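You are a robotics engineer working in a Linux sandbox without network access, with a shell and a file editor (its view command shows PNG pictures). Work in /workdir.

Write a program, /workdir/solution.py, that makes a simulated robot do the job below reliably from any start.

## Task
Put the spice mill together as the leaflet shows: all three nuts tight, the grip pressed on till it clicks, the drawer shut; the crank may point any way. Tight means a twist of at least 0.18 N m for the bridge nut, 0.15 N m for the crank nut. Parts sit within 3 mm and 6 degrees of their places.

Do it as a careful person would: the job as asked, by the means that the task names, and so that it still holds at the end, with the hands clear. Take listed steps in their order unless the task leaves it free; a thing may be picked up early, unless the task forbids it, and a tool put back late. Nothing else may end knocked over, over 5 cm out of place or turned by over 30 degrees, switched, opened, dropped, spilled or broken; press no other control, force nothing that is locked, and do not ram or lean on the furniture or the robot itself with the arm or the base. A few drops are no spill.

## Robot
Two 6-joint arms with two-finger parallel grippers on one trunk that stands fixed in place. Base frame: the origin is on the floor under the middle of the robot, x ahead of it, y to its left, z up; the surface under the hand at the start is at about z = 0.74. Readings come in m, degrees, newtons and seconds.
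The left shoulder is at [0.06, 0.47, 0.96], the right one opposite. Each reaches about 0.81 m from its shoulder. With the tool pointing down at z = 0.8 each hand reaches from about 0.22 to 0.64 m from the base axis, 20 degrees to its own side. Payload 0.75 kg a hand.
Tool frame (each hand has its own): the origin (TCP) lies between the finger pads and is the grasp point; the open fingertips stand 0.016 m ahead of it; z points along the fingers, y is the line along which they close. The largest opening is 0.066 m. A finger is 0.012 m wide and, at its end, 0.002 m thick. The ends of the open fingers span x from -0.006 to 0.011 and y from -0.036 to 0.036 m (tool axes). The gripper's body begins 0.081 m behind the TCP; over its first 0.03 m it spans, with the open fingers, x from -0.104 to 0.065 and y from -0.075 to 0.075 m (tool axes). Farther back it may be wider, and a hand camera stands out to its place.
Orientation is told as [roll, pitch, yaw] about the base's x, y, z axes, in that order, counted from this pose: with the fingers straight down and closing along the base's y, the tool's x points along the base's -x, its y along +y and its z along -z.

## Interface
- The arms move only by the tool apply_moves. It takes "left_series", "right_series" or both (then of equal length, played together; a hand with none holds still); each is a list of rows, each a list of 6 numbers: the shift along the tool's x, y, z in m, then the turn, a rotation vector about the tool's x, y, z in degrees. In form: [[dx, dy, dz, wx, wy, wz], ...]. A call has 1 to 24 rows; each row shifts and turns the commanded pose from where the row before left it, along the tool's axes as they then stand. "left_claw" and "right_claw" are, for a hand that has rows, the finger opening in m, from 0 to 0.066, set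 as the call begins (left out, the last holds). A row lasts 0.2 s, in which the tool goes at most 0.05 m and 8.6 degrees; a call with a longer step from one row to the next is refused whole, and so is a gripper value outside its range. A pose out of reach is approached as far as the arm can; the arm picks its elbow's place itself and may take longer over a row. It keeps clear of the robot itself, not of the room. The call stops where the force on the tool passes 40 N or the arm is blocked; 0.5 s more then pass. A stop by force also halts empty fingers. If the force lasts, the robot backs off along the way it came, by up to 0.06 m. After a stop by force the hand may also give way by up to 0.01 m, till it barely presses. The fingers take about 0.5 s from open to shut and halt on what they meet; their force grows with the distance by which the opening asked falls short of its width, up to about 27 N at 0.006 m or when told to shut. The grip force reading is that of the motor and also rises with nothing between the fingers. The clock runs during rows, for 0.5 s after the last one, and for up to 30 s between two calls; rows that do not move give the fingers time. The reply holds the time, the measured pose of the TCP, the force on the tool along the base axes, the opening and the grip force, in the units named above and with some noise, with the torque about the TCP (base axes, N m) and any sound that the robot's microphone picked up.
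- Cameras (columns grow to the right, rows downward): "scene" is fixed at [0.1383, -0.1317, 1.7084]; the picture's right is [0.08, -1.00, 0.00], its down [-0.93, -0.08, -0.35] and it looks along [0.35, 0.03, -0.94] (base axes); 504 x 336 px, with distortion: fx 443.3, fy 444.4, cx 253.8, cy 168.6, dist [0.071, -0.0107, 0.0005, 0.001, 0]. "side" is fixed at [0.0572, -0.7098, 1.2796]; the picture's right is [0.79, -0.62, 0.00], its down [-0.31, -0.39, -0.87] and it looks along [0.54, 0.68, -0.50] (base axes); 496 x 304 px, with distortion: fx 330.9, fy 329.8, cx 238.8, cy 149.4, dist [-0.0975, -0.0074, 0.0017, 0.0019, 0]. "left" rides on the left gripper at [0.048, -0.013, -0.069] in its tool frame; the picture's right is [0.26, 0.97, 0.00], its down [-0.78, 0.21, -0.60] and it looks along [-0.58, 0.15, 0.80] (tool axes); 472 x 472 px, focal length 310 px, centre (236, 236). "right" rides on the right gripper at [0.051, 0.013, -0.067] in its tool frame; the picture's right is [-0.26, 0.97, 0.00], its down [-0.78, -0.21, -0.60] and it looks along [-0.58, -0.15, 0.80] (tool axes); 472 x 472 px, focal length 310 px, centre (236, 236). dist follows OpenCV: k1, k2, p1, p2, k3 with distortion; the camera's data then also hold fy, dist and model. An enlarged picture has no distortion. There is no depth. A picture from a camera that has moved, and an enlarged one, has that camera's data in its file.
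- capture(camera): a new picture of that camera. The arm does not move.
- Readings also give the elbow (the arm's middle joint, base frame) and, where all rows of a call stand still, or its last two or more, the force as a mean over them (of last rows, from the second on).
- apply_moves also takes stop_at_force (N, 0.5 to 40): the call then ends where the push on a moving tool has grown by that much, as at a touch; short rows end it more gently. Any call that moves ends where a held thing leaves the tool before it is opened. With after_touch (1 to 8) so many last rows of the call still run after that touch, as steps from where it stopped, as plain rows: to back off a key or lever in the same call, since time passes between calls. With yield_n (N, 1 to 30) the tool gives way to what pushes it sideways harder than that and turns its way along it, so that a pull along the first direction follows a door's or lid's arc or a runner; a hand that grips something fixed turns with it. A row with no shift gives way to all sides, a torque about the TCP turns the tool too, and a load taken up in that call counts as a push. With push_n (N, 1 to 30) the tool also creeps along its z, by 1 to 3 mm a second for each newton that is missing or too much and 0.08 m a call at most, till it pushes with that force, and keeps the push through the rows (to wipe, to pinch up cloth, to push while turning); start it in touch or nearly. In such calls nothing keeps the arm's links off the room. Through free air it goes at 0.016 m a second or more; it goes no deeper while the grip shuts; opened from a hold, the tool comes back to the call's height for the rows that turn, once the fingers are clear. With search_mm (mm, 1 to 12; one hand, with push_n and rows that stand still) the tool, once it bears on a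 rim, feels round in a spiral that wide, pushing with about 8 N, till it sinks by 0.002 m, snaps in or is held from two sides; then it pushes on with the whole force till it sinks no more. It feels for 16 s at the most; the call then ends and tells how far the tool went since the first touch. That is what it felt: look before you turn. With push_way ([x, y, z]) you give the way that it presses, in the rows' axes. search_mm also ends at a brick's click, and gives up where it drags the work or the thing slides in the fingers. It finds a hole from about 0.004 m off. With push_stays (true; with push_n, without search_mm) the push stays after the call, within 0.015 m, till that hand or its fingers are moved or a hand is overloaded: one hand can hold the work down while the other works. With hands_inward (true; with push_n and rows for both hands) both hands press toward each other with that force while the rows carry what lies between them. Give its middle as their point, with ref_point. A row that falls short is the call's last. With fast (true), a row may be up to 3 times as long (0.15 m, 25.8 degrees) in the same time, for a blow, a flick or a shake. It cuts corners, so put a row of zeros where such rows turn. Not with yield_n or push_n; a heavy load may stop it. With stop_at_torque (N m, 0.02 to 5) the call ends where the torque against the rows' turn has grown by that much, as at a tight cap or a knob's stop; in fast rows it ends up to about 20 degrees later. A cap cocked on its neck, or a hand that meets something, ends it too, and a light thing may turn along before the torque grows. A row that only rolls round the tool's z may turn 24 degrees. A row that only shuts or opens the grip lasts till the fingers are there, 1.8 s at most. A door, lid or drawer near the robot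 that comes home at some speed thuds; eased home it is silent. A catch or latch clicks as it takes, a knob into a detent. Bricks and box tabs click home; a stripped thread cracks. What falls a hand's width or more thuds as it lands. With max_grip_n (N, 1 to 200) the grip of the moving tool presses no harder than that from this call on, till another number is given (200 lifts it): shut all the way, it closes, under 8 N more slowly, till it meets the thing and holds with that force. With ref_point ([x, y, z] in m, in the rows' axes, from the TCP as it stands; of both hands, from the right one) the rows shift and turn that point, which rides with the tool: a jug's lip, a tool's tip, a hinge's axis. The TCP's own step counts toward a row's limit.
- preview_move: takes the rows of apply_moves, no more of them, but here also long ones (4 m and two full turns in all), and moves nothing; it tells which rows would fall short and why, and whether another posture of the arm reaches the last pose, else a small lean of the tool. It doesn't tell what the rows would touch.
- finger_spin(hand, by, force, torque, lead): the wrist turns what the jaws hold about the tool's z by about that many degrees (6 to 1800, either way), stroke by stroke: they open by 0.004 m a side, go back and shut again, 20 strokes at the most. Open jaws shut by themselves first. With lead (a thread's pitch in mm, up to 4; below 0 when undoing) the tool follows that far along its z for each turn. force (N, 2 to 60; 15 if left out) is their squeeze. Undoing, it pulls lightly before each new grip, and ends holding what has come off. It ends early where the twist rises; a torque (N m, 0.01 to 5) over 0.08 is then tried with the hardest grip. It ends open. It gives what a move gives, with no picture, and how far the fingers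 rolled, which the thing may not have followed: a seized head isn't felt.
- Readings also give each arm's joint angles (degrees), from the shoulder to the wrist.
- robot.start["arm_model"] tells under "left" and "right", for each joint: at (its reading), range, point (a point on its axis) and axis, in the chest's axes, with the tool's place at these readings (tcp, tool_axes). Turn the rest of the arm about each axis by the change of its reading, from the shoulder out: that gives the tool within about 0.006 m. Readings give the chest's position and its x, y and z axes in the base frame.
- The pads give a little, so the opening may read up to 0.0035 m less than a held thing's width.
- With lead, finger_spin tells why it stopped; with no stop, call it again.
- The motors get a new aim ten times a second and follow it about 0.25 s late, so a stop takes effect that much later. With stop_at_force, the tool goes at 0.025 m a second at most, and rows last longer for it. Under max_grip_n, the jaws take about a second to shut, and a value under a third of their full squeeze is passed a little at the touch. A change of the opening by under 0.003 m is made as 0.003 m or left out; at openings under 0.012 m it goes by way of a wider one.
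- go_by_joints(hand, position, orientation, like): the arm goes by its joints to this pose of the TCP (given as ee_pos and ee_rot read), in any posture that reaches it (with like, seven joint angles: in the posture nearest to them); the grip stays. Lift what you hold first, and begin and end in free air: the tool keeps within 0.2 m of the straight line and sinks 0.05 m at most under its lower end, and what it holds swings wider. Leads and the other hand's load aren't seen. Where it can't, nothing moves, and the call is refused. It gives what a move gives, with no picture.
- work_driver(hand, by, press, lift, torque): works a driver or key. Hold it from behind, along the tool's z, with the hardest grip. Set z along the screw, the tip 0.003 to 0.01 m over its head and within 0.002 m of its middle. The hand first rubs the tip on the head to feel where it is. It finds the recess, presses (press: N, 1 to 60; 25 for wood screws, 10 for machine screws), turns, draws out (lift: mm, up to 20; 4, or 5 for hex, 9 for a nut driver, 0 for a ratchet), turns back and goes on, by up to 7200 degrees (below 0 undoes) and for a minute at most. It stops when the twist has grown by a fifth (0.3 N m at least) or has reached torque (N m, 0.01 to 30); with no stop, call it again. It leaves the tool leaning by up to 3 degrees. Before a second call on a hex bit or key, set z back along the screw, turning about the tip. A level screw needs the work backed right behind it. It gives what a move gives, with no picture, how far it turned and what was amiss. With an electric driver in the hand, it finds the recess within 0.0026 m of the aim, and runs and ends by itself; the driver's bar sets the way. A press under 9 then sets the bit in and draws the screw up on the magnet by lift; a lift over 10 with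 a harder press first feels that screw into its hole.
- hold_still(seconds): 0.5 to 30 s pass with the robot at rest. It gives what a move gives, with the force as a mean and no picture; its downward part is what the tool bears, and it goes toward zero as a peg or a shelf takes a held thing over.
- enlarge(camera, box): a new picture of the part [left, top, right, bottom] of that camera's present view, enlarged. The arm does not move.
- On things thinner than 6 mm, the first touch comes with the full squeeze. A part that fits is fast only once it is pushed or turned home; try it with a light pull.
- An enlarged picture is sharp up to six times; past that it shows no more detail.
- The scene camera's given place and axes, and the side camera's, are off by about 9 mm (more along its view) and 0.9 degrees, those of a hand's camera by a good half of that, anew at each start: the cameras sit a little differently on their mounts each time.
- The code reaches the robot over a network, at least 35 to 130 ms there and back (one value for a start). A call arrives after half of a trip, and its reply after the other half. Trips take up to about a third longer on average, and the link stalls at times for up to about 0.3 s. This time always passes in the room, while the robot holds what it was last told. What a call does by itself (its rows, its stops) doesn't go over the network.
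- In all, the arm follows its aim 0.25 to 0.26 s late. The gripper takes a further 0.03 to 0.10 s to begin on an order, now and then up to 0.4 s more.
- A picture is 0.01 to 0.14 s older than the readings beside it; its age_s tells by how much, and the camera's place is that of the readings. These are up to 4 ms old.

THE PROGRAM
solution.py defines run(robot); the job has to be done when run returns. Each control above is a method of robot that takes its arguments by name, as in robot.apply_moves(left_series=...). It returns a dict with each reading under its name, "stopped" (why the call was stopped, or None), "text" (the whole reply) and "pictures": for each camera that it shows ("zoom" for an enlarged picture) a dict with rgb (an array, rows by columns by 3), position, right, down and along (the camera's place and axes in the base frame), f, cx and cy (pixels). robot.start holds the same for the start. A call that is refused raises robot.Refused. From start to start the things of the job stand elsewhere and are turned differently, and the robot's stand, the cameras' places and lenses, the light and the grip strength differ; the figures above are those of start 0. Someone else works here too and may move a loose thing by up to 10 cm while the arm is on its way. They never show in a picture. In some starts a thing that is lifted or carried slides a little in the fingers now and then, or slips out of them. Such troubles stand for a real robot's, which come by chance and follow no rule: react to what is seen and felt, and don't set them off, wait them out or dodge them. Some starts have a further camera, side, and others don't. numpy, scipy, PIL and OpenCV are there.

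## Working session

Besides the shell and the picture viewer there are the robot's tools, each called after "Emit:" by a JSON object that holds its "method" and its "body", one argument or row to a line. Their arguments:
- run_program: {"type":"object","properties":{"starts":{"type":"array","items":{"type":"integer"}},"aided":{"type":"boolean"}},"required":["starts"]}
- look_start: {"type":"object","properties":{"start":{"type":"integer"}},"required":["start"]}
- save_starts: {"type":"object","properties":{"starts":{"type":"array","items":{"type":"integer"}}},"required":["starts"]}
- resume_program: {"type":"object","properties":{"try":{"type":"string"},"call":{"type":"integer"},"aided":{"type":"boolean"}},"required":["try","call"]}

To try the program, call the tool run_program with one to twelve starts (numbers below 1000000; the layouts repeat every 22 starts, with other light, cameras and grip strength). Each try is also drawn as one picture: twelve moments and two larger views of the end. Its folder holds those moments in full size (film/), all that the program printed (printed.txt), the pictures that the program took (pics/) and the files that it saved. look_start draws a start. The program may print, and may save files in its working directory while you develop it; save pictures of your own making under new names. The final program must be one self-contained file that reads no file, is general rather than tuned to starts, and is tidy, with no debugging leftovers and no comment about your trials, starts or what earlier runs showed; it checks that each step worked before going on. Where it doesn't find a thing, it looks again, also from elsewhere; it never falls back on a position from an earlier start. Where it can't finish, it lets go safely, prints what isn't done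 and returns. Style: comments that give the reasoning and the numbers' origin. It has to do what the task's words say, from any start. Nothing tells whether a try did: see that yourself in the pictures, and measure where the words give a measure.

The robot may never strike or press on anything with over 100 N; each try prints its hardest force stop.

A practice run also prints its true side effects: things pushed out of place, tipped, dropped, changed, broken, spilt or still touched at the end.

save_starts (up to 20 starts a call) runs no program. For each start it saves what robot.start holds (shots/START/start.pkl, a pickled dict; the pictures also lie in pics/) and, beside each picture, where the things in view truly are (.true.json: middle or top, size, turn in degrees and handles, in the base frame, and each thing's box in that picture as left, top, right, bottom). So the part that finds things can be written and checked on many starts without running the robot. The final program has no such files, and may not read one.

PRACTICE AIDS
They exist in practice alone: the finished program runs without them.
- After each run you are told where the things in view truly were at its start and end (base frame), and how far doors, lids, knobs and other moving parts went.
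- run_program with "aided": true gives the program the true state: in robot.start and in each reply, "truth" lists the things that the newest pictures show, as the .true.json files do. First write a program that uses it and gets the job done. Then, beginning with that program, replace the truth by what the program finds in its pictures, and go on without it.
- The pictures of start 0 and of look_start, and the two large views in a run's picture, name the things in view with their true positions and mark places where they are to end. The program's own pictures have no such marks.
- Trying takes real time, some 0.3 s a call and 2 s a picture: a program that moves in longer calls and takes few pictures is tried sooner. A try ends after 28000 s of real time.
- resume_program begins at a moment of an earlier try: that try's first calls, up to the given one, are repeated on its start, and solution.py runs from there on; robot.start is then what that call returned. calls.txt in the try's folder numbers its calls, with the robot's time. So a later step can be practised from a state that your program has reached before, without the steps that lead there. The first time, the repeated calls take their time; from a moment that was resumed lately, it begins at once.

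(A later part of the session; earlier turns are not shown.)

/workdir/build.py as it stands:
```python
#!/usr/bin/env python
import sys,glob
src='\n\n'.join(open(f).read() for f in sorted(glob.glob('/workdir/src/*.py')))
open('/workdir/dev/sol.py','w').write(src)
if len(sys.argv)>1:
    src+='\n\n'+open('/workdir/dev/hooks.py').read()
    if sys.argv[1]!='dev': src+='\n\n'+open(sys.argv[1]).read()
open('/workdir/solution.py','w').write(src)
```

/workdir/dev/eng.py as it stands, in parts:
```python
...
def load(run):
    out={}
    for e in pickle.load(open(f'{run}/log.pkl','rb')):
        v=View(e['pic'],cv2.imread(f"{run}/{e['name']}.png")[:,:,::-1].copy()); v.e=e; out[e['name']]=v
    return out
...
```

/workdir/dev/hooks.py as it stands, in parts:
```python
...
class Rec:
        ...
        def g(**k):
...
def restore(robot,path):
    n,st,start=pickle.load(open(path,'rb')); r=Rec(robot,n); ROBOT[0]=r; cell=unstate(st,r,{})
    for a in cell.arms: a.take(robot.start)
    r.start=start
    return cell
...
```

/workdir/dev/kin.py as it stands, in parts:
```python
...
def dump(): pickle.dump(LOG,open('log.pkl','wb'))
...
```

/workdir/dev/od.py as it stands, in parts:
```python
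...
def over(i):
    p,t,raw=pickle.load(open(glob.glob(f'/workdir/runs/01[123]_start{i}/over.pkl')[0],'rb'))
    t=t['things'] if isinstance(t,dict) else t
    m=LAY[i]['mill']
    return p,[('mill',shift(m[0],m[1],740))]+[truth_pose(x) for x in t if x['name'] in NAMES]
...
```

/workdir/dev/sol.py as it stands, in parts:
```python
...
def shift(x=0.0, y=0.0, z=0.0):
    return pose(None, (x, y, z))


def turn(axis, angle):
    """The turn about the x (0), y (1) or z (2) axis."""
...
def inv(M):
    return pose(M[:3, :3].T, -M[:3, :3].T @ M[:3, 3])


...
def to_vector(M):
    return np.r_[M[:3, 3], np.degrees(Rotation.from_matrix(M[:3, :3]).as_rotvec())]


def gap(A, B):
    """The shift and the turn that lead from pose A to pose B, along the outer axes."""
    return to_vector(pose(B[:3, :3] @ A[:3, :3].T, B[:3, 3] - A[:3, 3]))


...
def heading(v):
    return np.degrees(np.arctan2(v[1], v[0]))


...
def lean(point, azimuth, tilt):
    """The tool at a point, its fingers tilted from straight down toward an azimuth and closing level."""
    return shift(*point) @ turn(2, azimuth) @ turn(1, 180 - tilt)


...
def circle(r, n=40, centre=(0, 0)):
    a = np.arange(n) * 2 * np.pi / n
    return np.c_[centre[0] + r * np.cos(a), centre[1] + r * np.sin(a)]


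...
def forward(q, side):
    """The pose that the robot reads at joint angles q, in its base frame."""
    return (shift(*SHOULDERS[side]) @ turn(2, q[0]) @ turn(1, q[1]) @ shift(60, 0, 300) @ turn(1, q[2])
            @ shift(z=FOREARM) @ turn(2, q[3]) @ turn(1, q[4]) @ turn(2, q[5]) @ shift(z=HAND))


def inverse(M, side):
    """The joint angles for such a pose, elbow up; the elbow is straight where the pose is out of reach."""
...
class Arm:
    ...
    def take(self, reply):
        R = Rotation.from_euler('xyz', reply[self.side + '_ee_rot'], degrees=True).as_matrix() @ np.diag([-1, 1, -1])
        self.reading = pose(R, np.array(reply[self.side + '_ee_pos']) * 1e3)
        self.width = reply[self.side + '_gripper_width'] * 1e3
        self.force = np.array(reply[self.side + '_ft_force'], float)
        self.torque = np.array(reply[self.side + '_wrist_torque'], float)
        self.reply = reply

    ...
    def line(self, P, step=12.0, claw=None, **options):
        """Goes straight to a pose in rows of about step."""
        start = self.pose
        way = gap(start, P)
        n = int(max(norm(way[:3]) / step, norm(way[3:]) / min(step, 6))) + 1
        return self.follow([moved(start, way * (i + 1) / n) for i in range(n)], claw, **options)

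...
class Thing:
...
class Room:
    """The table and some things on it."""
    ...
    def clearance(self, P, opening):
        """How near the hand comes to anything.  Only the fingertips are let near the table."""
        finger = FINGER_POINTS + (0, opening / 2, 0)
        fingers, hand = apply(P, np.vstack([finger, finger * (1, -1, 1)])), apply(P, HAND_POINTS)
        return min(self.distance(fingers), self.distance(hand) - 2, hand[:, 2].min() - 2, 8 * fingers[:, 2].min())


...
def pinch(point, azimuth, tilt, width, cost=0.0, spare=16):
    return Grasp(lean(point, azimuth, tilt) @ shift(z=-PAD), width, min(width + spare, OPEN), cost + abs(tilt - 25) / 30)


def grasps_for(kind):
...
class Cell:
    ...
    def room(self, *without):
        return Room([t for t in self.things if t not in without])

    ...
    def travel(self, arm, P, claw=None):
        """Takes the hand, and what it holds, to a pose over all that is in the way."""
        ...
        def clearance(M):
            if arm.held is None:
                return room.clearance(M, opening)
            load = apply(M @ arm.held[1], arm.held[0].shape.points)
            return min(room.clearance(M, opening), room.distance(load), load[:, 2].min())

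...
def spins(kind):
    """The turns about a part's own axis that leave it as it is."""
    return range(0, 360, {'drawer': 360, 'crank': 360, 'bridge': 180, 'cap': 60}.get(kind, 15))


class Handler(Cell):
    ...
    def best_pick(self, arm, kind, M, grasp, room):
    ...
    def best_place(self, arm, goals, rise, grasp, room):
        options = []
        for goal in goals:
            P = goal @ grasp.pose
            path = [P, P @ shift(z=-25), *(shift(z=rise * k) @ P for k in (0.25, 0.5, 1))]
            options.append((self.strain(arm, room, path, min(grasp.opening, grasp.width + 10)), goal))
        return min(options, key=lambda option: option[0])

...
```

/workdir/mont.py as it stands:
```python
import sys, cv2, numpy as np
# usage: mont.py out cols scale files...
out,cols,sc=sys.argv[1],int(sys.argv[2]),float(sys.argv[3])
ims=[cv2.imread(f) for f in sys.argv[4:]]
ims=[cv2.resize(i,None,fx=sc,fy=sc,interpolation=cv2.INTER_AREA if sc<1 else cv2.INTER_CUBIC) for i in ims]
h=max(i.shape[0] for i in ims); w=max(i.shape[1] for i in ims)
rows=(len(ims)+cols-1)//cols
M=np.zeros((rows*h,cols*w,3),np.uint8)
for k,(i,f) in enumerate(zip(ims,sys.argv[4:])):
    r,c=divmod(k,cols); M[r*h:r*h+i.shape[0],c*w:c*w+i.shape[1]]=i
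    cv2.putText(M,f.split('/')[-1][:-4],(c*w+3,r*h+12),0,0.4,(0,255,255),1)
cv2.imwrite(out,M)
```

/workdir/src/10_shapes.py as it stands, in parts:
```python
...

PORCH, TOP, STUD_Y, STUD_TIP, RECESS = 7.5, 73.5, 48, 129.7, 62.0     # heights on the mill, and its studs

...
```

Emit:
{"method": "resume_program", "body": {
  "try": "014_start9",
  "call": 84,
  "aided": true
}}

```text
start 9: the program ran to its end; ended at 225 s after 101 calls; force stops 0; side effects: none; picture: runs/016_start9/film.png
truly, at the start (base frame, m): spice drawer middle [0.352, 0.106, 0.756], turned 100.0 degrees; burr spindle middle [0.499, 0.277, 0.805], turned -103.0 degrees; ring burr middle [0.298, 0.246, 0.753], turned -163.0 degrees; copper hopper middle [0.479, 0.4, 0.757], turned -138.0 degrees; mill bridge middle [0.352, -0.193, 0.747], turned 40.0 degrees; mill crank middle [0.503, -0.181, 0.752], turned 138.0 degrees; bridge nut middle [0.427, -0.095, 0.748], turned -69.0 degrees; bridge nut middle [0.268, -0.071, 0.748], turned 22.0 degrees; crank nut middle [0.507, -0.082, 0.749], turned -9.0 degrees; crank grip middle [0.291, 0.023, 0.752], turned -125.0 degrees; spindle block middle [0.499, 0.277, 0.749], turned -103.0 degrees
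truly, at the end (base frame, m): spice drawer middle [0.352, 0.106, 0.756], turned 100.0 degrees; burr spindle middle [0.499, 0.277, 0.805], turned -103.0 degrees; ring burr middle [0.298, 0.246, 0.753], turned -163.0 degrees; copper hopper middle [0.479, 0.4, 0.757], turned -138.0 degrees; mill bridge middle [0.352, -0.193, 0.747], turned 40.0 degrees; mill crank middle [0.503, -0.181, 0.752], turned 138.0 degrees; bridge nut middle [0.427, -0.095, 0.748], turned -69.0 degrees; bridge nut middle [0.268, -0.071, 0.748], turned 22.0 degrees; crank nut middle [0.507, -0.082, 0.749], turned -9.0 degrees; crank grip middle [0.291, 0.023, 0.752], turned -125.0 degrees; leaflet middle [0.777, 0.001, 0.873], turned -74.0 degrees; spindle block middle [0.499, 0.277, 0.749], turned -103.0 degrees; cacao vial middle [0.527, -0.62, 0.784], turned -69.0 degrees
[-41.64  31.36  67.55   5.37  43.62  -1.54]
```

```bash
cd /workdir; cat > dev/hy0.py <<'E'
import pickle,sys,numpy as np,cv2
sys.path.insert(0,'dev'); from sol import *
L=pickle.load(open(sys.argv[1],'rb'))
def jac(q):
    M=forward(q,'left'); return np.array([gap(M,forward(q+1e-3*np.eye(6)[i],'left'))/1e-3*[1e-3*57.3,1e-3*57.3,1e-3*57.3,1,1,1] for i in range(6)])
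qc=np.array([l[1] for l in L]); q=np.array([l[2] for l in L]); tau=np.array([jac(l[2])@np.r_[l[3],l[4]] for l in L])
im=np.full((900,1200,3),255,np.uint8)
for j in range(6):
    y0=75+150*j; s=28 if j==1 else 45
    cv2.line(im,(0,y0),(1200,y0),(200,200,200))
    for v,col,k in((qc[:,j]-qc[-1,j],(255,0,0),s),(q[:,j]-qc[-1,j],(0,0,255),s),(tau[:,j],(0,160,0),[20,20,40,150,150,300][j])):
        pts=np.int32(np.c_[10+np.arange(len(v))*11.8,y0-v*k]); cv2.polylines(im,[pts],False,col)
        for p in pts: cv2.circle(im,tuple(p),2,col,-1)
    cv2.putText(im,f'q{j+1}',(5,y0-55),0,.5,(0,0,0))
cv2.imwrite('pics/hy.png',im)
e=qc-q
for j in range(6):
    A=np.c_[e[:,j],np.ones(len(e))]; k,*_=np.linalg.lstsq(A,tau[:,j],rcond=None); print(j,'e range',np.percentile(e[:,j],[5,95]).round(2),'tau/e',k.round(2),'res',(A@k-tau[:,j]).std().round(3))
E
python dev/hy0.py runs/016_start9/hyst.pkl
```

```text
0 e range [-0.43  0.01] tau/e [-0.09 -0.04] res 0.289
1 e range [-1.67  0.28] tau/e [-0.54 -0.25] res 0.386
2 e range [-1.35 -0.43] tau/e [-0.38 -0.35] res 0.427
3 e range [-0.37  0.39] tau/e [-0.02 -0.01] res 0.07
4 e range [0.32 1.1 ] tau/e [-0.22  0.1 ] res 0.23
5 e range [-0.49  0.38] tau/e [-0.02 -0.  ] res 0.027
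```

View /workdir/pics/hy.png

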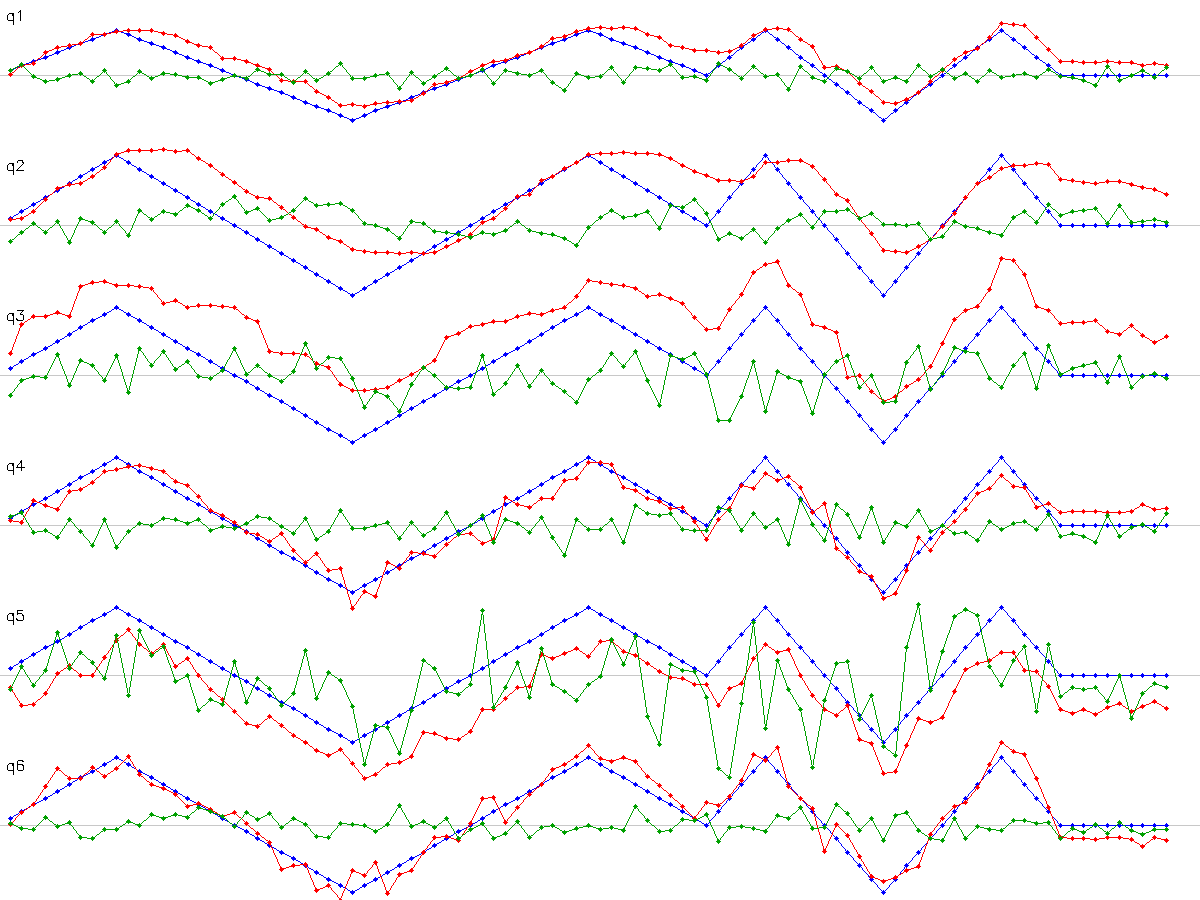

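```bash
cd /workdir; cat > dev/x3.py <<'E'
def run(robot):
    c=restore(robot,'/workdir/runs/014_start9/ck_cal.pkl'); arm=c.arms[0]; log=[]
    P=lean((0,0,260),heading(-arm.shoulder),35); c.travel(arm,shift(z=15)@P); arm.line(P)
    C=[arm.reading.copy()]; P0=C[0].copy()
    def cmd(Ms,tag,**k):
        rows=[]
        for M in Ms:
            r=to_vector(inv(C[0])@M); C[0]=M; rows.append([float(v) for v in (*r[:3]/1e3,*r[3:])])
        arm.take(c.robot.apply_moves(left_series=rows,**k)); log.append((tag,inverse(Ms[-1],'left'),arm.joints,arm.force,arm.torque,arm.reading,arm.reply['t'],Ms[-1]))
    def down(d,n,tag,still=0,**k):
        cmd([shift(z=-d*(i+1)/n)@C[0] for i in range(n)]+[shift(z=-d)@C[0]]*still,tag,**k)
    for i in range(8): down(0.01,1,'tiny')
    for i in range(8): down(0.3,1,'0.3x1')
    for i in range(8): down(1,1,'1x1')
    for i in range(8): down(1,5,'1x5')
    for i in range(8): down(2,1,'2x1s',3)
    for i in range(8): down(2,10,'2x10')
    for i in range(8): down(2,2,'2stop',stop_at_force=20)
    for i in range(8): down(4,24,'4x24')
    pickle.dump(log,open('hyst.pkl','wb'))
E
./build.py dev/x3.py
```

```text
(no output)
```

Emit:
{"method": "resume_program", "body": {
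  "try": "014_start9",
  "call": 84,
  "aided": true
}}

```text
start 9: the program ran to its end; ended at 216 s after 66 calls; force stops 0; side effects: none; picture: runs/017_start9/film.png
truly, at the start (base frame, m): spice drawer middle [0.352, 0.106, 0.756], turned 100.0 degrees; burr spindle middle [0.499, 0.277, 0.805], turned -103.0 degrees; ring burr middle [0.298, 0.246, 0.753], turned -163.0 degrees; copper hopper middle [0.479, 0.4, 0.757], turned -138.0 degrees; mill bridge middle [0.352, -0.193, 0.747], turned 40.0 degrees; mill crank middle [0.503, -0.181, 0.752], turned 138.0 degrees; bridge nut middle [0.427, -0.095, 0.748], turned -69.0 degrees; bridge nut middle [0.268, -0.071, 0.748], turned 22.0 degrees; crank nut middle [0.507, -0.082, 0.749], turned -9.0 degrees; crank grip middle [0.291, 0.023, 0.752], turned -125.0 degrees; spindle block middle [0.499, 0.277, 0.749], turned -103.0 degrees
truly, at the end (base frame, m): spice drawer middle [0.352, 0.106, 0.756], turned 100.0 degrees; burr spindle middle [0.499, 0.277, 0.805], turned -103.0 degrees; ring burr middle [0.298, 0.246, 0.753], turned -163.0 degrees; copper hopper middle [0.479, 0.4, 0.757], turned -138.0 degrees; mill bridge middle [0.352, -0.193, 0.747], turned 40.0 degrees; mill crank middle [0.503, -0.181, 0.752], turned 138.0 degrees; bridge nut middle [0.427, -0.095, 0.748], turned -69.0 degrees; bridge nut middle [0.268, -0.071, 0.748], turned 22.0 degrees; crank nut middle [0.507, -0.082, 0.749], turned -9.0 degrees; crank grip middle [0.291, 0.023, 0.752], turned -125.0 degrees; leaflet middle [0.777, 0.001, 0.873], turned -74.0 degrees; spindle block middle [0.499, 0.277, 0.749], turned -103.0 degrees; cacao vial middle [0.527, -0.62, 0.784], turned -69.0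 degrees
```

```bash
cd /workdir; cat > dev/hy1.py <<'E'
import pickle,sys,numpy as np,cv2
sys.path.insert(0,'dev'); from sol import *
np.set_printoptions(precision=2,suppress=True,linewidth=200,floatmode='fixed')
L=pickle.load(open(sys.argv[1],'rb'))
F=turn(2,L[0][1][0]).T[:3,:3]
for l in L: print(f'{l[0]:6s}',F@gap(l[7],l[5])[:3],l[2]-l[1],(F@l[3]).round(1))
E
python dev/hy1.py $(ls -d runs/*start9|tail -1)/hyst.pkl
```

```text
tiny   [ 0.00  0.00 -0.39] [ 0.00  0.01  0.06  0.01 -0.07 -0.01] [2.90 0.20 1.20]
tiny   [-0.21  0.08 -0.58] [ 0.05 -0.04  0.17 -0.16 -0.14  0.14] [1.60 0.30 1.10]
tiny   [-0.21  0.08 -0.67] [ 0.02 -0.03  0.18 -0.06 -0.14 -0.03] [ 2.30 -0.30 -0.10]
tiny   [-0.27  0.16 -0.86] [ 0.03 -0.04  0.24 -0.06 -0.19 -0.03] [ 1.20 -0.80  0.50]
tiny   [-0.27  0.16 -0.95] [ 0.03 -0.04  0.25 -0.06 -0.20 -0.03] [ 1.20  0.30 -0.10]
tiny   [-0.34  0.23 -1.04] [ 0.04 -0.06  0.29 -0.07 -0.23 -0.02] [ 0.60 -1.00  1.40]
tiny   [-0.48  0.24 -1.23] [ 0.04 -0.09  0.38 -0.06 -0.29 -0.03] [1.60 0.10 1.10]
tiny   [-0.55  0.31 -1.32] [ 0.05 -0.10  0.42 -0.07 -0.31 -0.02] [ 1.00 -0.70  0.40]
0.3x1  [-0.55  0.31 -1.12] [ 0.05 -0.04  0.24 -0.08 -0.10  0.01] [-0.50  0.10  0.20]
0.3x1  [-0.55  0.31 -0.82] [ 0.05 -0.11  0.34 -0.07 -0.22 -0.01] [-0.80  0.20  0.60]
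0.3x1  [ 0.26  0.76 -0.42] [ 0.10  0.01  0.10 -0.12 -0.21  0.07] [ 1.70 -0.10  1.50]
0.3x1  [ 0.19  0.84 -0.22] [ 0.11 -0.01  0.09 -0.13 -0.19  0.08] [1.90 0.20 0.10]
0.3x1  [0.35 1.26 0.08] [ 0.16 -0.04  0.12 -0.17 -0.29  0.13] [ 1.30 -0.40  1.90]
0.3x1  [-0.00  1.20 -0.52] [ 0.15 -0.05  0.21 -0.16 -0.27  0.13] [2.30 0.40 1.00]
0.3x1  [-0.14  1.21 -0.42] [ 0.15 -0.08  0.25 -0.16 -0.28  0.13] [ 2.00 -0.40  0.80]
0.3x1  [-0.42  1.37 -1.52] [ 0.17 -0.06  0.39 -0.16 -0.34  0.14] [ 1.30 -0.10  0.30]
1x1    [-0.71  1.24 -1.72] [ 0.16 -0.12  0.54 -0.14 -0.42  0.11] [ 2.50 -0.00  0.20]
1x1    [-0.98  1.40 -2.42] [ 0.17 -0.11  0.61 -0.15 -0.40  0.14] [ 2.80 -0.40  1.20]
1x1    [-1.07  1.19 -2.72] [ 0.15 -0.12  0.68 -0.13 -0.47  0.10] [ 2.30 -0.20  1.80]
1x1    [-0.99  1.26 -1.72] [ 0.16 -0.13  0.50 -0.15 -0.28  0.13] [0.90 0.40 0.30]
1x1    [-0.57  1.24 -0.52] [ 0.16 -0.17  0.43 -0.15 -0.36  0.12] [0.20 0.60 0.20]
1x1    [-0.85  1.25 -1.42] [ 0.16 -0.16  0.53 -0.15 -0.38  0.12] [1.90 0.40 0.90]
1x1    [-0.85  1.25 -0.62] [ 0.16 -0.18  0.41 -0.16 -0.24  0.14] [0.40 0.30 0.40]
1x1    [-0.85  1.25 -1.02] [ 0.18 -0.23  0.62 -0.25 -0.51  0.28] [ 2.40 -0.40  0.50]
1x5    [-1.06  1.33 -0.52] [ 0.19 -0.23  0.49 -0.27 -0.28  0.32] [-0.30 -0.50 -0.60]
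1x5    [-0.56  1.38  0.68] [ 0.20 -0.26  0.39 -0.28 -0.35  0.32] [ 0.30 -0.10  0.60]
1x5    [-0.69  1.67  1.28] [ 0.23 -0.31  0.35 -0.32 -0.27  0.38] [ 0.20 -0.80  0.90]
1x5    [-0.33  1.72  2.18] [ 0.24 -0.31  0.22 -0.33 -0.24  0.40] [-0.50  0.10  1.40]
1x5    [-0.11  1.78  2.98] [ 0.25 -0.34  0.16 -0.34 -0.25  0.41] [0.50 0.30 1.10]
1x5    [-0.40  1.65  1.18] [ 0.23 -0.30  0.39 -0.31 -0.42  0.36] [-2.10  1.20 -0.80]
1x5    [-0.19  1.71  1.78] [ 0.24 -0.27  0.23 -0.33 -0.29  0.39] [-1.60 -0.10  0.90]
1x5    [0.09 1.69 2.28] [ 0.21 -0.21  0.04 -0.24 -0.14  0.24] [-2.20  0.50 -0.30]
2x1s   [1.08 1.64 4.08] [ 0.23 -0.22 -0.18 -0.35 -0.23  0.40] [ 0.10 -1.30  0.10]
2x1s   [1.15 1.56 3.98] [ 0.22 -0.20 -0.18 -0.34 -0.24  0.39] [ 0.10 -0.20  1.70]
2x1s   [1.38 1.91 5.08] [ 0.26 -0.19 -0.42 -0.40 -0.02  0.48] [ 0.10 -0.60  2.10]
2x1s   [1.44 1.69 5.08] [ 0.25 -0.18 -0.45 -0.45 -0.00  0.43] [ 0.20 -0.20  0.90]
2x1s   [1.11 2.06 4.08] [ 0.27 -0.16 -0.32 -0.37 -0.03  0.31] [-0.10  0.00  0.50]
2x1s   [0.88 1.86 3.58] [ 0.25 -0.20 -0.16 -0.34 -0.15  0.26] [ 0.30 -0.70  1.20]
2x1s   [1.38 1.91 4.58] [ 0.26 -0.23 -0.22 -0.35 -0.27  0.26] [0.40 0.40 1.10]
2x1s   [0.82 2.08 4.38] [ 0.27 -0.30 -0.11 -0.37 -0.21  0.30] [0.40 0.30 1.50]
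2x10   [1.54 2.18 3.68] [ 0.29 -0.12 -0.28 -0.38 -0.22  0.32] [ 1.10 -1.10  0.50]
2x10   [1.75 2.24 4.38] [ 0.29 -0.10 -0.44 -0.40 -0.07  0.35] [ 0.20 -0.70  0.70]
2x10   [2.53 2.13 2.38] [ 0.28  0.20 -0.61 -0.38 -0.11  0.33] [0.70 0.50 0.70]
2x10   [2.88 2.04 3.98] [ 0.29  0.15 -0.79 -0.51  0.02  0.53] [-0.40 -0.20  1.40]
2x10   [2.94 3.16 1.78] [ 0.39  0.36 -0.82 -0.51  0.03  0.53] [-1.60 -0.30 -0.10]
2x10   [3.71 3.05 2.78] [ 0.38  0.38 -0.97 -0.50 -0.05  0.51] [0.10 0.30 0.50]
2x10   [3.77 2.84 1.48] [ 0.36  0.55 -1.09 -0.49  0.11  0.50] [-0.10 -0.10  0.90]
2x10   [4.13 3.03 0.88] [ 0.38  0.66 -1.15 -0.51  0.07  0.53] [-0.40  0.00  1.20]
2stop  [4.98 2.98 2.28] [ 0.40  0.71 -1.49 -0.65  0.23  0.74] [ 1.10 -0.20  0.70]
2stop  [5.14 3.25 3.38] [ 0.40  0.65 -1.55 -0.58  0.27  0.61] [0.20 0.60 1.60]
2stop  [4.97 2.84 2.88] [ 0.38  0.63 -1.41 -0.64  0.15  0.72] [0.10 0.60 0.70]
2stop  [5.06 3.19 2.78] [ 0.40  0.65 -1.44 -0.57  0.16  0.59] [-0.20 -0.30  0.60]
2stop  [5.50 3.31 2.88] [ 0.41  0.73 -1.61 -0.59  0.24  0.63] [0.40 0.30 1.80]
2stop  [4.65 3.35 2.58] [ 0.45  0.61 -1.38 -0.80  0.22  0.83] [-0.50 -0.00  0.90]
2stop  [5.15 3.40 3.28] [ 0.46  0.63 -1.51 -0.81  0.23  0.85] [ 1.00 -0.30  1.90]
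2stop  [5.28 3.25 3.38] [ 0.40  0.65 -1.56 -0.61  0.28  0.65] [0.00 0.30 0.60]
4x24   [4.73 3.56 1.88] [ 0.41  0.66 -1.33 -0.50  0.15  0.49] [ 0.10 -0.20  0.60]
4x24   [4.52 3.64 4.28] [ 0.45  0.46 -1.47 -0.69  0.46  0.78] [-0.50 -0.30  0.60]
4x24   [4.44 3.44 4.28] [ 0.43  0.39 -1.30 -0.66  0.27  0.72] [-0.50 -1.00  0.70]
4x24   [3.54 3.84 3.78] [ 0.47  0.27 -1.04 -0.70  0.22  0.79] [ 0.70 -0.30  0.90]
4x24   [2.97 3.73 4.38] [ 0.48  0.10 -0.86 -0.83  0.20  0.99] [ 0.20 -0.20  0.80]
4x24   [3.14 4.29 6.58] [ 0.57 -0.10 -0.86 -1.06  0.17  1.33] [ 0.30 -1.10  0.40]
4x24   [2.93 4.37 7.68] [ 0.58 -0.23 -0.85 -1.11  0.30  1.40] [-0.00 -0.10  1.00]
4x24   [1.46 4.66 6.58] [ 0.61 -0.38 -0.46 -1.14  0.24  1.45] [-1.20 -0.40  0.20]
```

```bash
cd /workdir; for d in runs/012_* runs/013_* runs/014* runs/015* runs/016* runs/017*; do echo $d $(stat -c %y $d/solution.py | cut -c12-19) $(stat -c %y $d/moves.txt 2>/dev/null| cut -c12-19) $(stat -c %y $d/film.png| cut -c12-19) $(tail -1 $d/calls.txt | cut -c1-60); done
```

```text
runs/012_start0 04:36:37 00:00:00 31 19.6 s capture
runs/012_start1 04:36:39 00:00:00 24 16.3 s capture
runs/012_start10 04:36:38 00:00:00 35 18.3 s capture
runs/012_start2 04:36:56 00:00:00 35 18.4 s capture
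runs/012_start3 04:36:37 00:00:00 31 18.4 s capture
runs/012_start4 04:36:59 00:00:00 35 18.1 s capture
runs/012_start5 04:36:59 00:00:00 35 18.1 s capture
runs/012_start6 04:37:17 00:00:00 35 19.0 s capture
runs/012_start8 04:36:59 00:00:00 35 20.1 s capture
runs/012_start9 04:37:16 00:00:00 27 18.2 s capture
runs/013_start11 04:38:39 00:00:00 24 17.8 s capture
runs/013_start12 04:38:08 00:00:00 27 19.0 s capture
runs/013_start13 04:38:40 00:00:00 31 18.5 s capture
runs/013_start14 04:38:34 00:00:00 27 17.9 s capture
runs/013_start15 04:38:05 00:00:00 30 17.8 s capture
runs/013_start16 04:38:59 00:00:00 35 18.9 s capture
runs/013_start17 04:38:06 00:00:00 27 17.4 s capture
runs/013_start18 04:38:08 00:00:00 30 19.3 s capture
runs/013_start19 04:38:37 00:00:00 24 18.6 s capture
runs/014_start9 04:50:24 04:52:20 00:00:00 84 95.4 s hold_still
runs/015_start9 04:53:54 05:00:00 00:00:00 250 306.1 s hold_still
runs/016_start9 05:03:29 05:04:58 00:00:00 185 224.7 s hold_still
runs/017_start9 05:06:16 05:07:41 00:00:00 150 215.8 s apply_moves
```

```bash
cd /workdir; python mont.py pics/m.png 3 0.6 runs/015_start9/d0116_spindle.jpg runs/015_start9/d0128_spindle.jpg runs/015_start9/d0115_mill.jpg runs/015_start9/d0171_ring.jpg runs/015_start9/d0230_hopper.jpg runs/015_start9/d0170_mill.jpg
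```

```text
(no output)
```

View /workdir/pics/m.png

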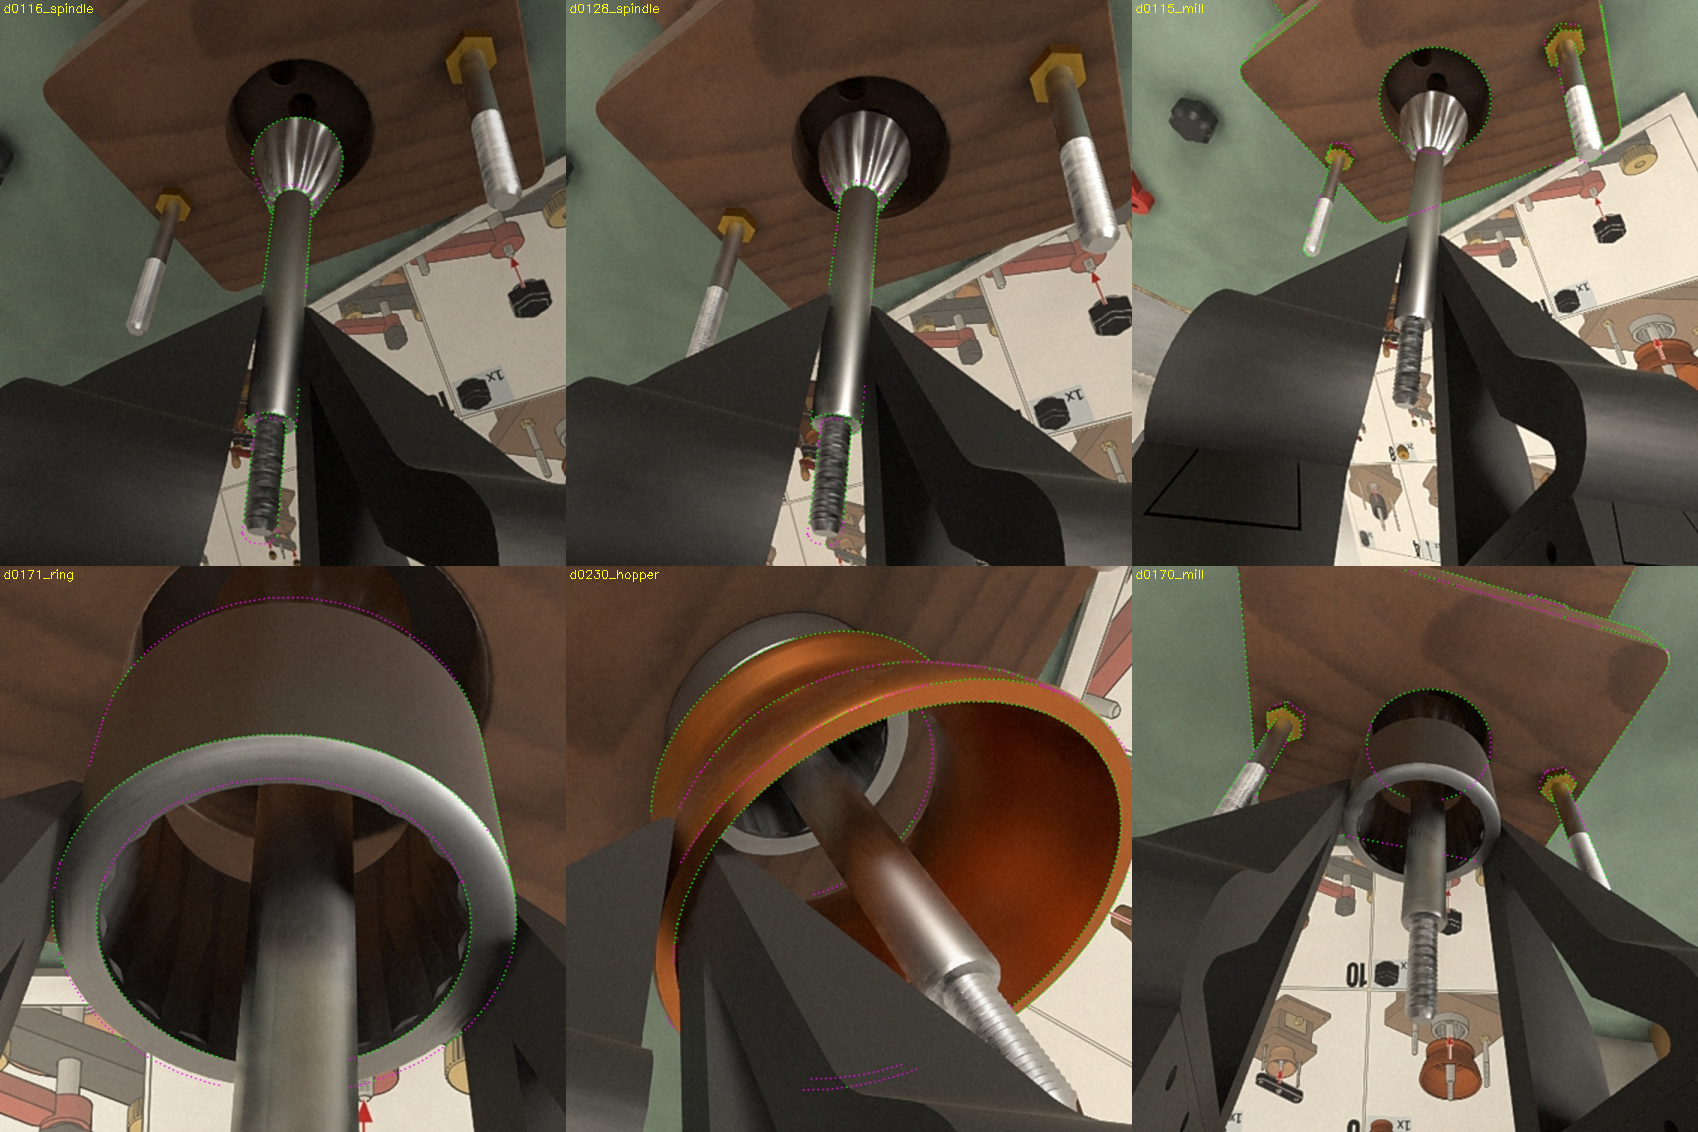

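```bash
cd /workdir
python - <<'E'
import pickle
L=pickle.load(open('dev/layouts.pkl','rb')); print(L[0]); 
E
cat dev/od.py; cat dev/det0.py
```

```text
{'mill': (np.float64(484.90158947524975), np.float64(-120.14614814543076), 0), 'things': [{'name': 'spice drawer', 'centre': [0.489, 0.187, 0.756], 'size': [0.058, 0.089, 0.032], 'yaw': 121.0, 'tilt': 0, 'foot_top_z': [0.74, 0.772], 'box': [287, 214, 334, 274]}, {'name': 'burr spindle', 'centre': [0.508, 0.016, 0.805], 'size': [0.026, 0.026, 0.117], 'yaw': -104.0, 'tilt': 0, 'foot_top_z': [0.747, 0.864], 'box': [187, 235, 206, 301]}, {'name': 'ring burr', 'centre': [0.604, -0.128, 0.753], 'size': [0.042, 0.042, 0.026], 'yaw': 87.0, 'tilt': 0, 'foot_top_z': [0.74, 0.766], 'box': [98, 273, 108, 290]}, {'name': 'copper hopper', 'centre': [0.29, -0.075, 0.757], 'size': [0.068, 0.068, 0.034], 'yaw': 169.0, 'tilt': 0, 'foot_top_z': [0.74, 0.774], 'box': [94, 9, 170, 95]}, {'name': 'mill bridge', 'centre': [0.481, -0.279, 0.747], 'size': [0.12, 0.024, 0.014], 'yaw': 179.0, 'tilt': 0, 'foot_top_z': [0.74, 0.754]}, {'name': 'mill crank', 'centre': [0.335, -0.318, 0.752], 'size': [0.09, 0.022, 0.025], 'yaw': 172.0, 'tilt': 0, 'foot_top_z': [0.74, 0.765]}, {'name': 'bridge nut', 'centre': [0.603, -0.278, 0.748], 'size': [0.026, 0.026, 0.016], 'yaw': -23.0, 'tilt': 0, 'foot_top_z': [0.74, 0.756]}, {'name': 'bridge nut', 'centre': [0.423, -0.005, 0.748], 'size': [0.026, 0.026, 0.016], 'yaw': -66.0, 'tilt': 0, 'foot_top_z': [0.74, 0.756], 'box': [179, 174, 201, 195]}, {'name': 'crank nut', 'centre': [0.319, -0.226, 0.749], 'size': [0.025, 0.025, 0.018], 'yaw': -112.0, 'tilt': 0, 'foot_top_z': [0.74, 0.758]}, {'name': 'crank grip', 'centre': [0.47, -0.332, 0.752], 'size': [0.027, 0.027, 0.033], 'yaw': 180.0, 'tilt': 75, 'foot_top_z':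 [0.729, 0.774]}, {'name': 'spindle block', 'centre': [0.508, 0.016, 0.749], 'size': [0.07, 0.07, 0.018], 'yaw': -104.0, 'tilt': 0, 'foot_top_z': [0.74, 0.758], 'box': [166, 209, 228, 265]}]}
import sys,glob,pickle; sys.path.insert(0,'/workdir/dev')
from sol import *
np.set_printoptions(precision=2,suppress=True,linewidth=200)
LAY=pickle.load(open('/workdir/dev/layouts.pkl','rb'))
NAMES={'spice drawer':'drawer','burr spindle':'spindle','ring burr':'ring','copper hopper':'hopper','mill bridge':'bridge','mill crank':'crank','bridge nut':'nut','crank nut':'cap','crank grip':'grip','spindle block':'block'}
def truth_pose(t):
    k=NAMES[t['name']]; c=np.array(t['centre'])*1e3; M=shift(c[0],c[1],740)@turn(2,t['yaw'])
    if k=='drawer': M=M@turn(2,90)@shift(9)
    if k=='crank': M=M@shift(-34)
    if k=='spindle': M=M@shift(z=18)
    if k=='grip': M=M@shift(z=12)@turn(1,75)@shift(z=-16.5)
    return k,M
def over(i):
    p,t,raw=pickle.load(open(glob.glob(f'/workdir/runs/01[123]_start{i}/over.pkl')[0],'rb'))
    t=t['things'] if isinstance(t,dict) else t
    m=LAY[i]['mill']
    return p,[('mill',shift(m[0],m[1],740))]+[truth_pose(x) for x in t if x['name'] in NAMES]
def draw(view,items,im=None,sc=1):
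    im=cv2.resize(view.rgb[:,:,::-1],None,fx=sc,fy=sc,interpolation=cv2.INTER_CUBIC) if im is None else im
    for shape,M,*oth in items:
        P,n=view.outline(shape,M,oth[0] if oth else (),4)
        if len(P)==0: continue
        u=view.pixels(P); off,w=view.nearest_edges(u,n,2)
        for p,o,k in zip(u,off,w): cv2.circle(im,tuple(np.int32(((p+0.5)*sc-0.5)*8)),6,(0,255,0) if abs(o)<1 and k>0.3 else (255,0,255),-1,cv2.LINE_AA,3)
    return im
def sheet(ims,cols,out,sc=1):
    ims=[cv2.resize(i,None,fx=sc,fy=sc,interpolation=cv2.INTER_AREA) for i in ims]
    h=max(i.shape[0] for i in ims); w=max(i.shape[1] for i in ims); M=np.zeros(((len(ims)+cols-1)//cols*h,cols*w,3),np.uint8)
    for k,i in enumerate(ims): r,c=divmod(k,cols); M[r*h:r*h+i.shape[0],c*w:c*w+i.shape[1]]=i
    cv2.imwrite(out,M)
from od import *
ims=[]
for i in map(int,sys.argv[1:]) if sys.argv[1:] else range(20):
    t0=time.time()
    p,th=over(i); v=View(p,shift(z=-740)@camera_pose(p))
    b,f=Tints(v,(250,750,-350,350)).search('mill',[],(8,8,8,.5,.5,6))
    W=th[0][1]; line=f'{i} mill {b:.2f} {gap(shift(z=-740)@W,f.pose)} '
    v.camera=inv(f.pose)@v.camera; T=Tints(v); oth=[(SHAPES['mill'],np.eye(4))]
    for k in ('drawer','block','hopper','bridge','crank','ring','nut','nut','cap','grip'):
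        b,f=T.search(k,oth,(4,4,2,.5,.5,8))
        tr=[inv(W)@M for kk,M in th if kk==k]
        if k=='block' and not tr: tr=[inv(W)@M@shift(z=-18) for kk,M in th if kk=='spindle']
        if f is None: line+=f'| {k} NONE'; continue
        e=min(norm((apply(f.pose,SHAPES[k].middle)-apply(M,SHAPES[k].middle))[:2]) for M in tr)
        b2,_=T.search(k,oth+[(SHAPES[k],f.pose)],(4,4,2,.5,.5,8))
        line+=f'|{k[:3]} {b:.2f}/{b2:.1f} {e:.0f}'
        if k in('drawer','bridge','crank'): line+=f' {wrap(gap(tr[0],f.pose)[5],TURNS[k][0]):.0f}'
        oth.append((SHAPES[k],f.pose))
        if k=='block': oth.append((SHAPES['spindle'],f.pose@shift(z=18)))
    print(line,f'{time.time()-t0:.0f}s')
```

```bash
cd /workdir; sed -i 's/PORCH, TOP, STUD_Y, STUD_TIP, RECESS = 7.5, 73.5, 48, 129.7, 62.0/PORCH, TOP, STUD_Y, STUD_TIP, RECESS = 7.5, 74, 48, 130, 58/' src/10_shapes.py; ./build.py dev
cat > dev/off.py <<'E'
from od import *
class Fake:
    def __init__(s,i): s.start=pickle.load(open(f'/workdir/shots/{i}/start.pkl','rb'))
def cell_for(i,cls=None):
    c=(cls or globals().get('Job',Handler))(Fake(i)); p,th=over(i); W=inv(th[0][1])
    if not any(k=='block' for k,M in th): th+=[('block',M@shift(z=-18)) for k,M in th if k=='spindle']
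    for a in c.arms: a.base=W
    c.base=W
    for k,M in th[1:]: c.things.append(Thing(k,W@M))
    c.things.append(Thing('leaflet',shift(125)))
    return c
E
cat > dev/pl0.py <<'E'
from off import *
SEATS=[('spindle',shift(z=58),30),('ring',shift(z=58),112),('hopper',shift(z=74),96),('bridge',shift(z=108)@turn(2,90),62),('nut',shift(0,48,122),20),('nut',shift(0,-48,122),20),('crank',shift(z=142),28),('cap',shift(z=153.5),20)]
for i in map(int,sys.argv[1:]) if sys.argv[1:] else range(20):
    c=cell_for(i); line=f'{i:2d} '; used=[]
    for k,seat,rise in SEATS:
        t=[t for t in c.things if t.kind==k and t not in used][0]; room=c.room(t); line+=f'|{k[:3]} '
        goals=[seat@turn(2,a) for a in (spins(k) if k!='crank' else range(0,360,20))]; d=np.inf
        for arm in c.arms:
            pk=[c.best_pick(arm,k,t.pose,g,room)[0]+g.cost for g in grasps_for(k)]; pl=[c.best_place(arm,goals,rise,g,room)[0] for g in grasps_for(k)]
            line+=arm.side[0].upper()+('p' if min(pk)<99 else '-')+('s' if min(pl)<99 else '-'); d=min(d,min(np.add(pk,pl)))
        line+=f' {d:.1f}'; t.pose=seat; used.append(t)
    print(line,flush=True)
E
cd dev; time python pl0.py
```

```text
 0 |spi LpsRps 0.2|rin L--R-- inf|hop LpsRps 0.4|bri L--Rp- inf|nut L-sR-s inf|nut Lp-Rps 1.1|cra L-sRps 1.2|cap L-sRps 1.2
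 1 |spi LpsR-s 0.2|rin Lp-Rp- inf|hop LpsR-s 0.7|bri Lp-Rp- inf|nut L-sRps 1.9|nut LpsRps 0.9|cra L-sR-s inf|cap LpsRps 0.8
 2 |spi LpsR-s 2.5|rin Lp-Rp- inf|hop LpsR-s 3.1|bri L--Rp- inf|nut LpsRps 2.4|nut L--Rps 2.7|cra L-sRps 2.1|cap Lp-Rps 1.3
 3 |spi Lp-Rps 0.2|rin Lp-Rp- inf|hop Lp-Rps 0.7|bri L--Rp- inf|nut L-sRps 1.6|nut L--Rps 0.9|cra L--Rps 1.4|cap L--Rps 1.0
 4 |spi LpsR-s 3.2|rin Lp-R-- inf|hop LpsR-s 1.8|bri L--R-- inf|nut L-sRp- inf|nut L--Rps 1.4|cra LpsR-s inf|cap L-sRps 2.0
 5 |spi LpsR-s 0.3|rin Lp-R-- inf|hop LpsR-s 1.0|bri L--Rp- inf|nut LpsRp- 1.1|nut L-sRps 1.3|cra LpsRps 1.7|cap L-sRps 2.0
 6 |spi LpsR-s 0.3|rin L--R-- inf|hop LpsR-s 0.5|bri Lp-Rp- inf|nut LpsR-s 1.0|nut L-sRps 2.3|cra L-sRps 1.2|cap L-sRps 0.8
 7 |spi LpsR-s 0.3|rin Lp-R-- inf|hop LpsR-s 1.0|bri Lp-Rp- inf|nut L-sRps 3.3|nut LpsRps 1.4|cra L-sRps inf|cap LpsRps 1.4
 8 |spi LpsR-s 1.3|rin Lp-R-- inf|hop LpsR-s 1.8|bri L--Rp- inf|nut L-sRp- inf|nut L--Rps 1.6|cra LpsR-s inf|cap L-sRps 2.0
 9 |spi LpsR-s 0.2|rin Lp-R-- inf|hop LpsR-s 0.5|bri L--Rp- inf|nut LpsRp- 1.5|nut LpsRps 1.3|cra L-sRps inf|cap L-sRps 2.5
10 |spi LpsR-s 1.1|rin Lp-Rp- inf|hop LpsR-s 1.8|bri L--R-- inf|nut LpsRp- 1.8|nut L--Rps 1.4|cra L-sRps inf|cap L-sRps 2.0
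11 |spi LpsRps 0.2|rin Lp-Rp- inf|hop LpsR-s 1.8|bri L--Rp- inf|nut LpsRps 1.3|nut L--Rps 1.1|cra L-sRps 0.9|cap L-sRps 1.0
12 |spi LpsR-s 0.2|rin Lp-Rp- inf|hop LpsR-s 0.9|bri Lp-Rp- inf|nut L-sRps 3.3|nut L-sRps 1.4|cra LpsR-s 1.9|cap L-sRps 2.7
13 |spi LpsR-s 3.4|rin Lp-R-- inf|hop LpsR-s 3.1|bri Lp-Rp- inf|nut L-sRps 1.0|nut L--Rps 1.1|cra L-sRps 1.4|cap L--Rps 0.7
14 |spi LpsR-s 0.2|rin L--R-- inf|hop LpsR-s 0.4|bri L--Rp- inf|nut L-sRp- inf|nut L-sRps 1.3|cra LpsRps 1.0|cap LpsRps 1.9
15 |spi LpsR-s 1.2|rin Lp-R-- inf|hop LpsR-s 1.8|bri L--Rp- inf|nut L-sRp- inf|nut L--Rps 1.5|cra LpsR-s inf|cap L-sRps 1.9
16 |spi LpsR-s 0.2|rin Lp-R-- inf|hop LpsR-s 0.7|bri L--Rp- inf|nut LpsRps 1.2|nut L-sRps 1.2|cra L-sRps inf|cap L-sRps 1.9
17 |spi LpsR-s 0.2|rin Lp-Rp- inf|hop LpsR-s 0.5|bri L--Rp- inf|nut LpsRp- 1.0|nut LpsRps 1.2|cra LpsRps 0.7|cap L-sRps 1.9
18 |spi LpsRps 1.1|rin Lp-R-- inf|hop LpsR-s 1.7|bri L--Rp- inf|nut L-sRp- inf|nut L--Rps 1.6|cra L-sRps inf|cap LpsRps 2.0
19 |spi LpsR-s 0.3|rin Lp-R-- inf|hop LpsR-s 0.4|bri L--Rp- inf|nut L-sRps 1.2|nut L-sRps 1.3|cra L-sRps 1.0|cap LpsRps 1.0
real	3m2.915s
user	2m21.397s
sys	0m0.595s
```

```bash
cd /workdir/dev; cat > pl1.py <<'E'
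from off import *
np.set_printoptions(precision=0,linewidth=200)
room=Room([Thing('mill',np.eye(4)),Thing('spindle',shift(z=58))])
print('az   ',np.arange(0,91,10.))
for h0 in (0,12):
  for tilt in (0,10,20,30,38,45,52,60):
    print(h0,f'{tilt:2d}',np.array([min(room.clearance(shift(z=58+h0+h)@pinch((0,0,22),az,tilt,42).pose,46) for h in (0,8,16,24,32,40,50,60)) for az in range(0,91,10)]))
E
python pl1.py; cd ..; python mont.py pics/m.png 2 0.8 runs/015_start9/s0193_ring.jpg runs/015_start9/s0248_hopper.jpg runs/015_start9/d0148_ring.jpg runs/015_start9/d0216_hopper.jpg
```

```text
az    [ 0. 10. 20. 30. 40. 50. 60. 70. 80. 90.]
0  0 [-2. -2. -1. -1. -1. -1. -1. -1. -1. -1.]
0 10 [-2. -3. -2. -2. -2. -2. -2. -2. -2. -2.]
0 20 [-3. -3. -3. -3. -3. -3. -3. -3. -3. -3.]
0 30 [-3. -3. -3. -3. -3. -3. -3. -3. -3. -3.]
0 38 [-3. -3. -3. -3. -3. -3. -3. -3. -3. -3.]
0 45 [-3. -3. -3. -3. -3. -3. -3. -3. -3. -3.]
0 52 [-3. -3. -3. -3. -3. -3. -3. -3. -3. -3.]
0 60 [-3. -3. -3. -3. -3. -3. -3. -3. -3. -3.]
12  0 [ 1.  0. -1.  2.  7. 11. 11. 11. 11. 11.]
12 10 [ 1.  1.  0.  0.  6.  9. 10. 10. 10. 10.]
12 20 [ 1.  1. -0. -1.  0.  0.  4.  9.  9.  9.]
12 30 [ 3.  1. -1. -1. -1. -0.  0.  8.  9.  9.]
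12 38 [ 5.  1. -2. -3. -1. -0.  0.  8.  9.  9.]
12 45 [ 7.  2. -2. -1. -2. -1.  0.  8.  9.  9.]
12 52 [ 9.  4. -0. -3. -2. -2. -0.  8.  9.  9.]
12 60 [ 9.  6.  1. -2. -2. -1. -0.  7.  9.  9.]
```

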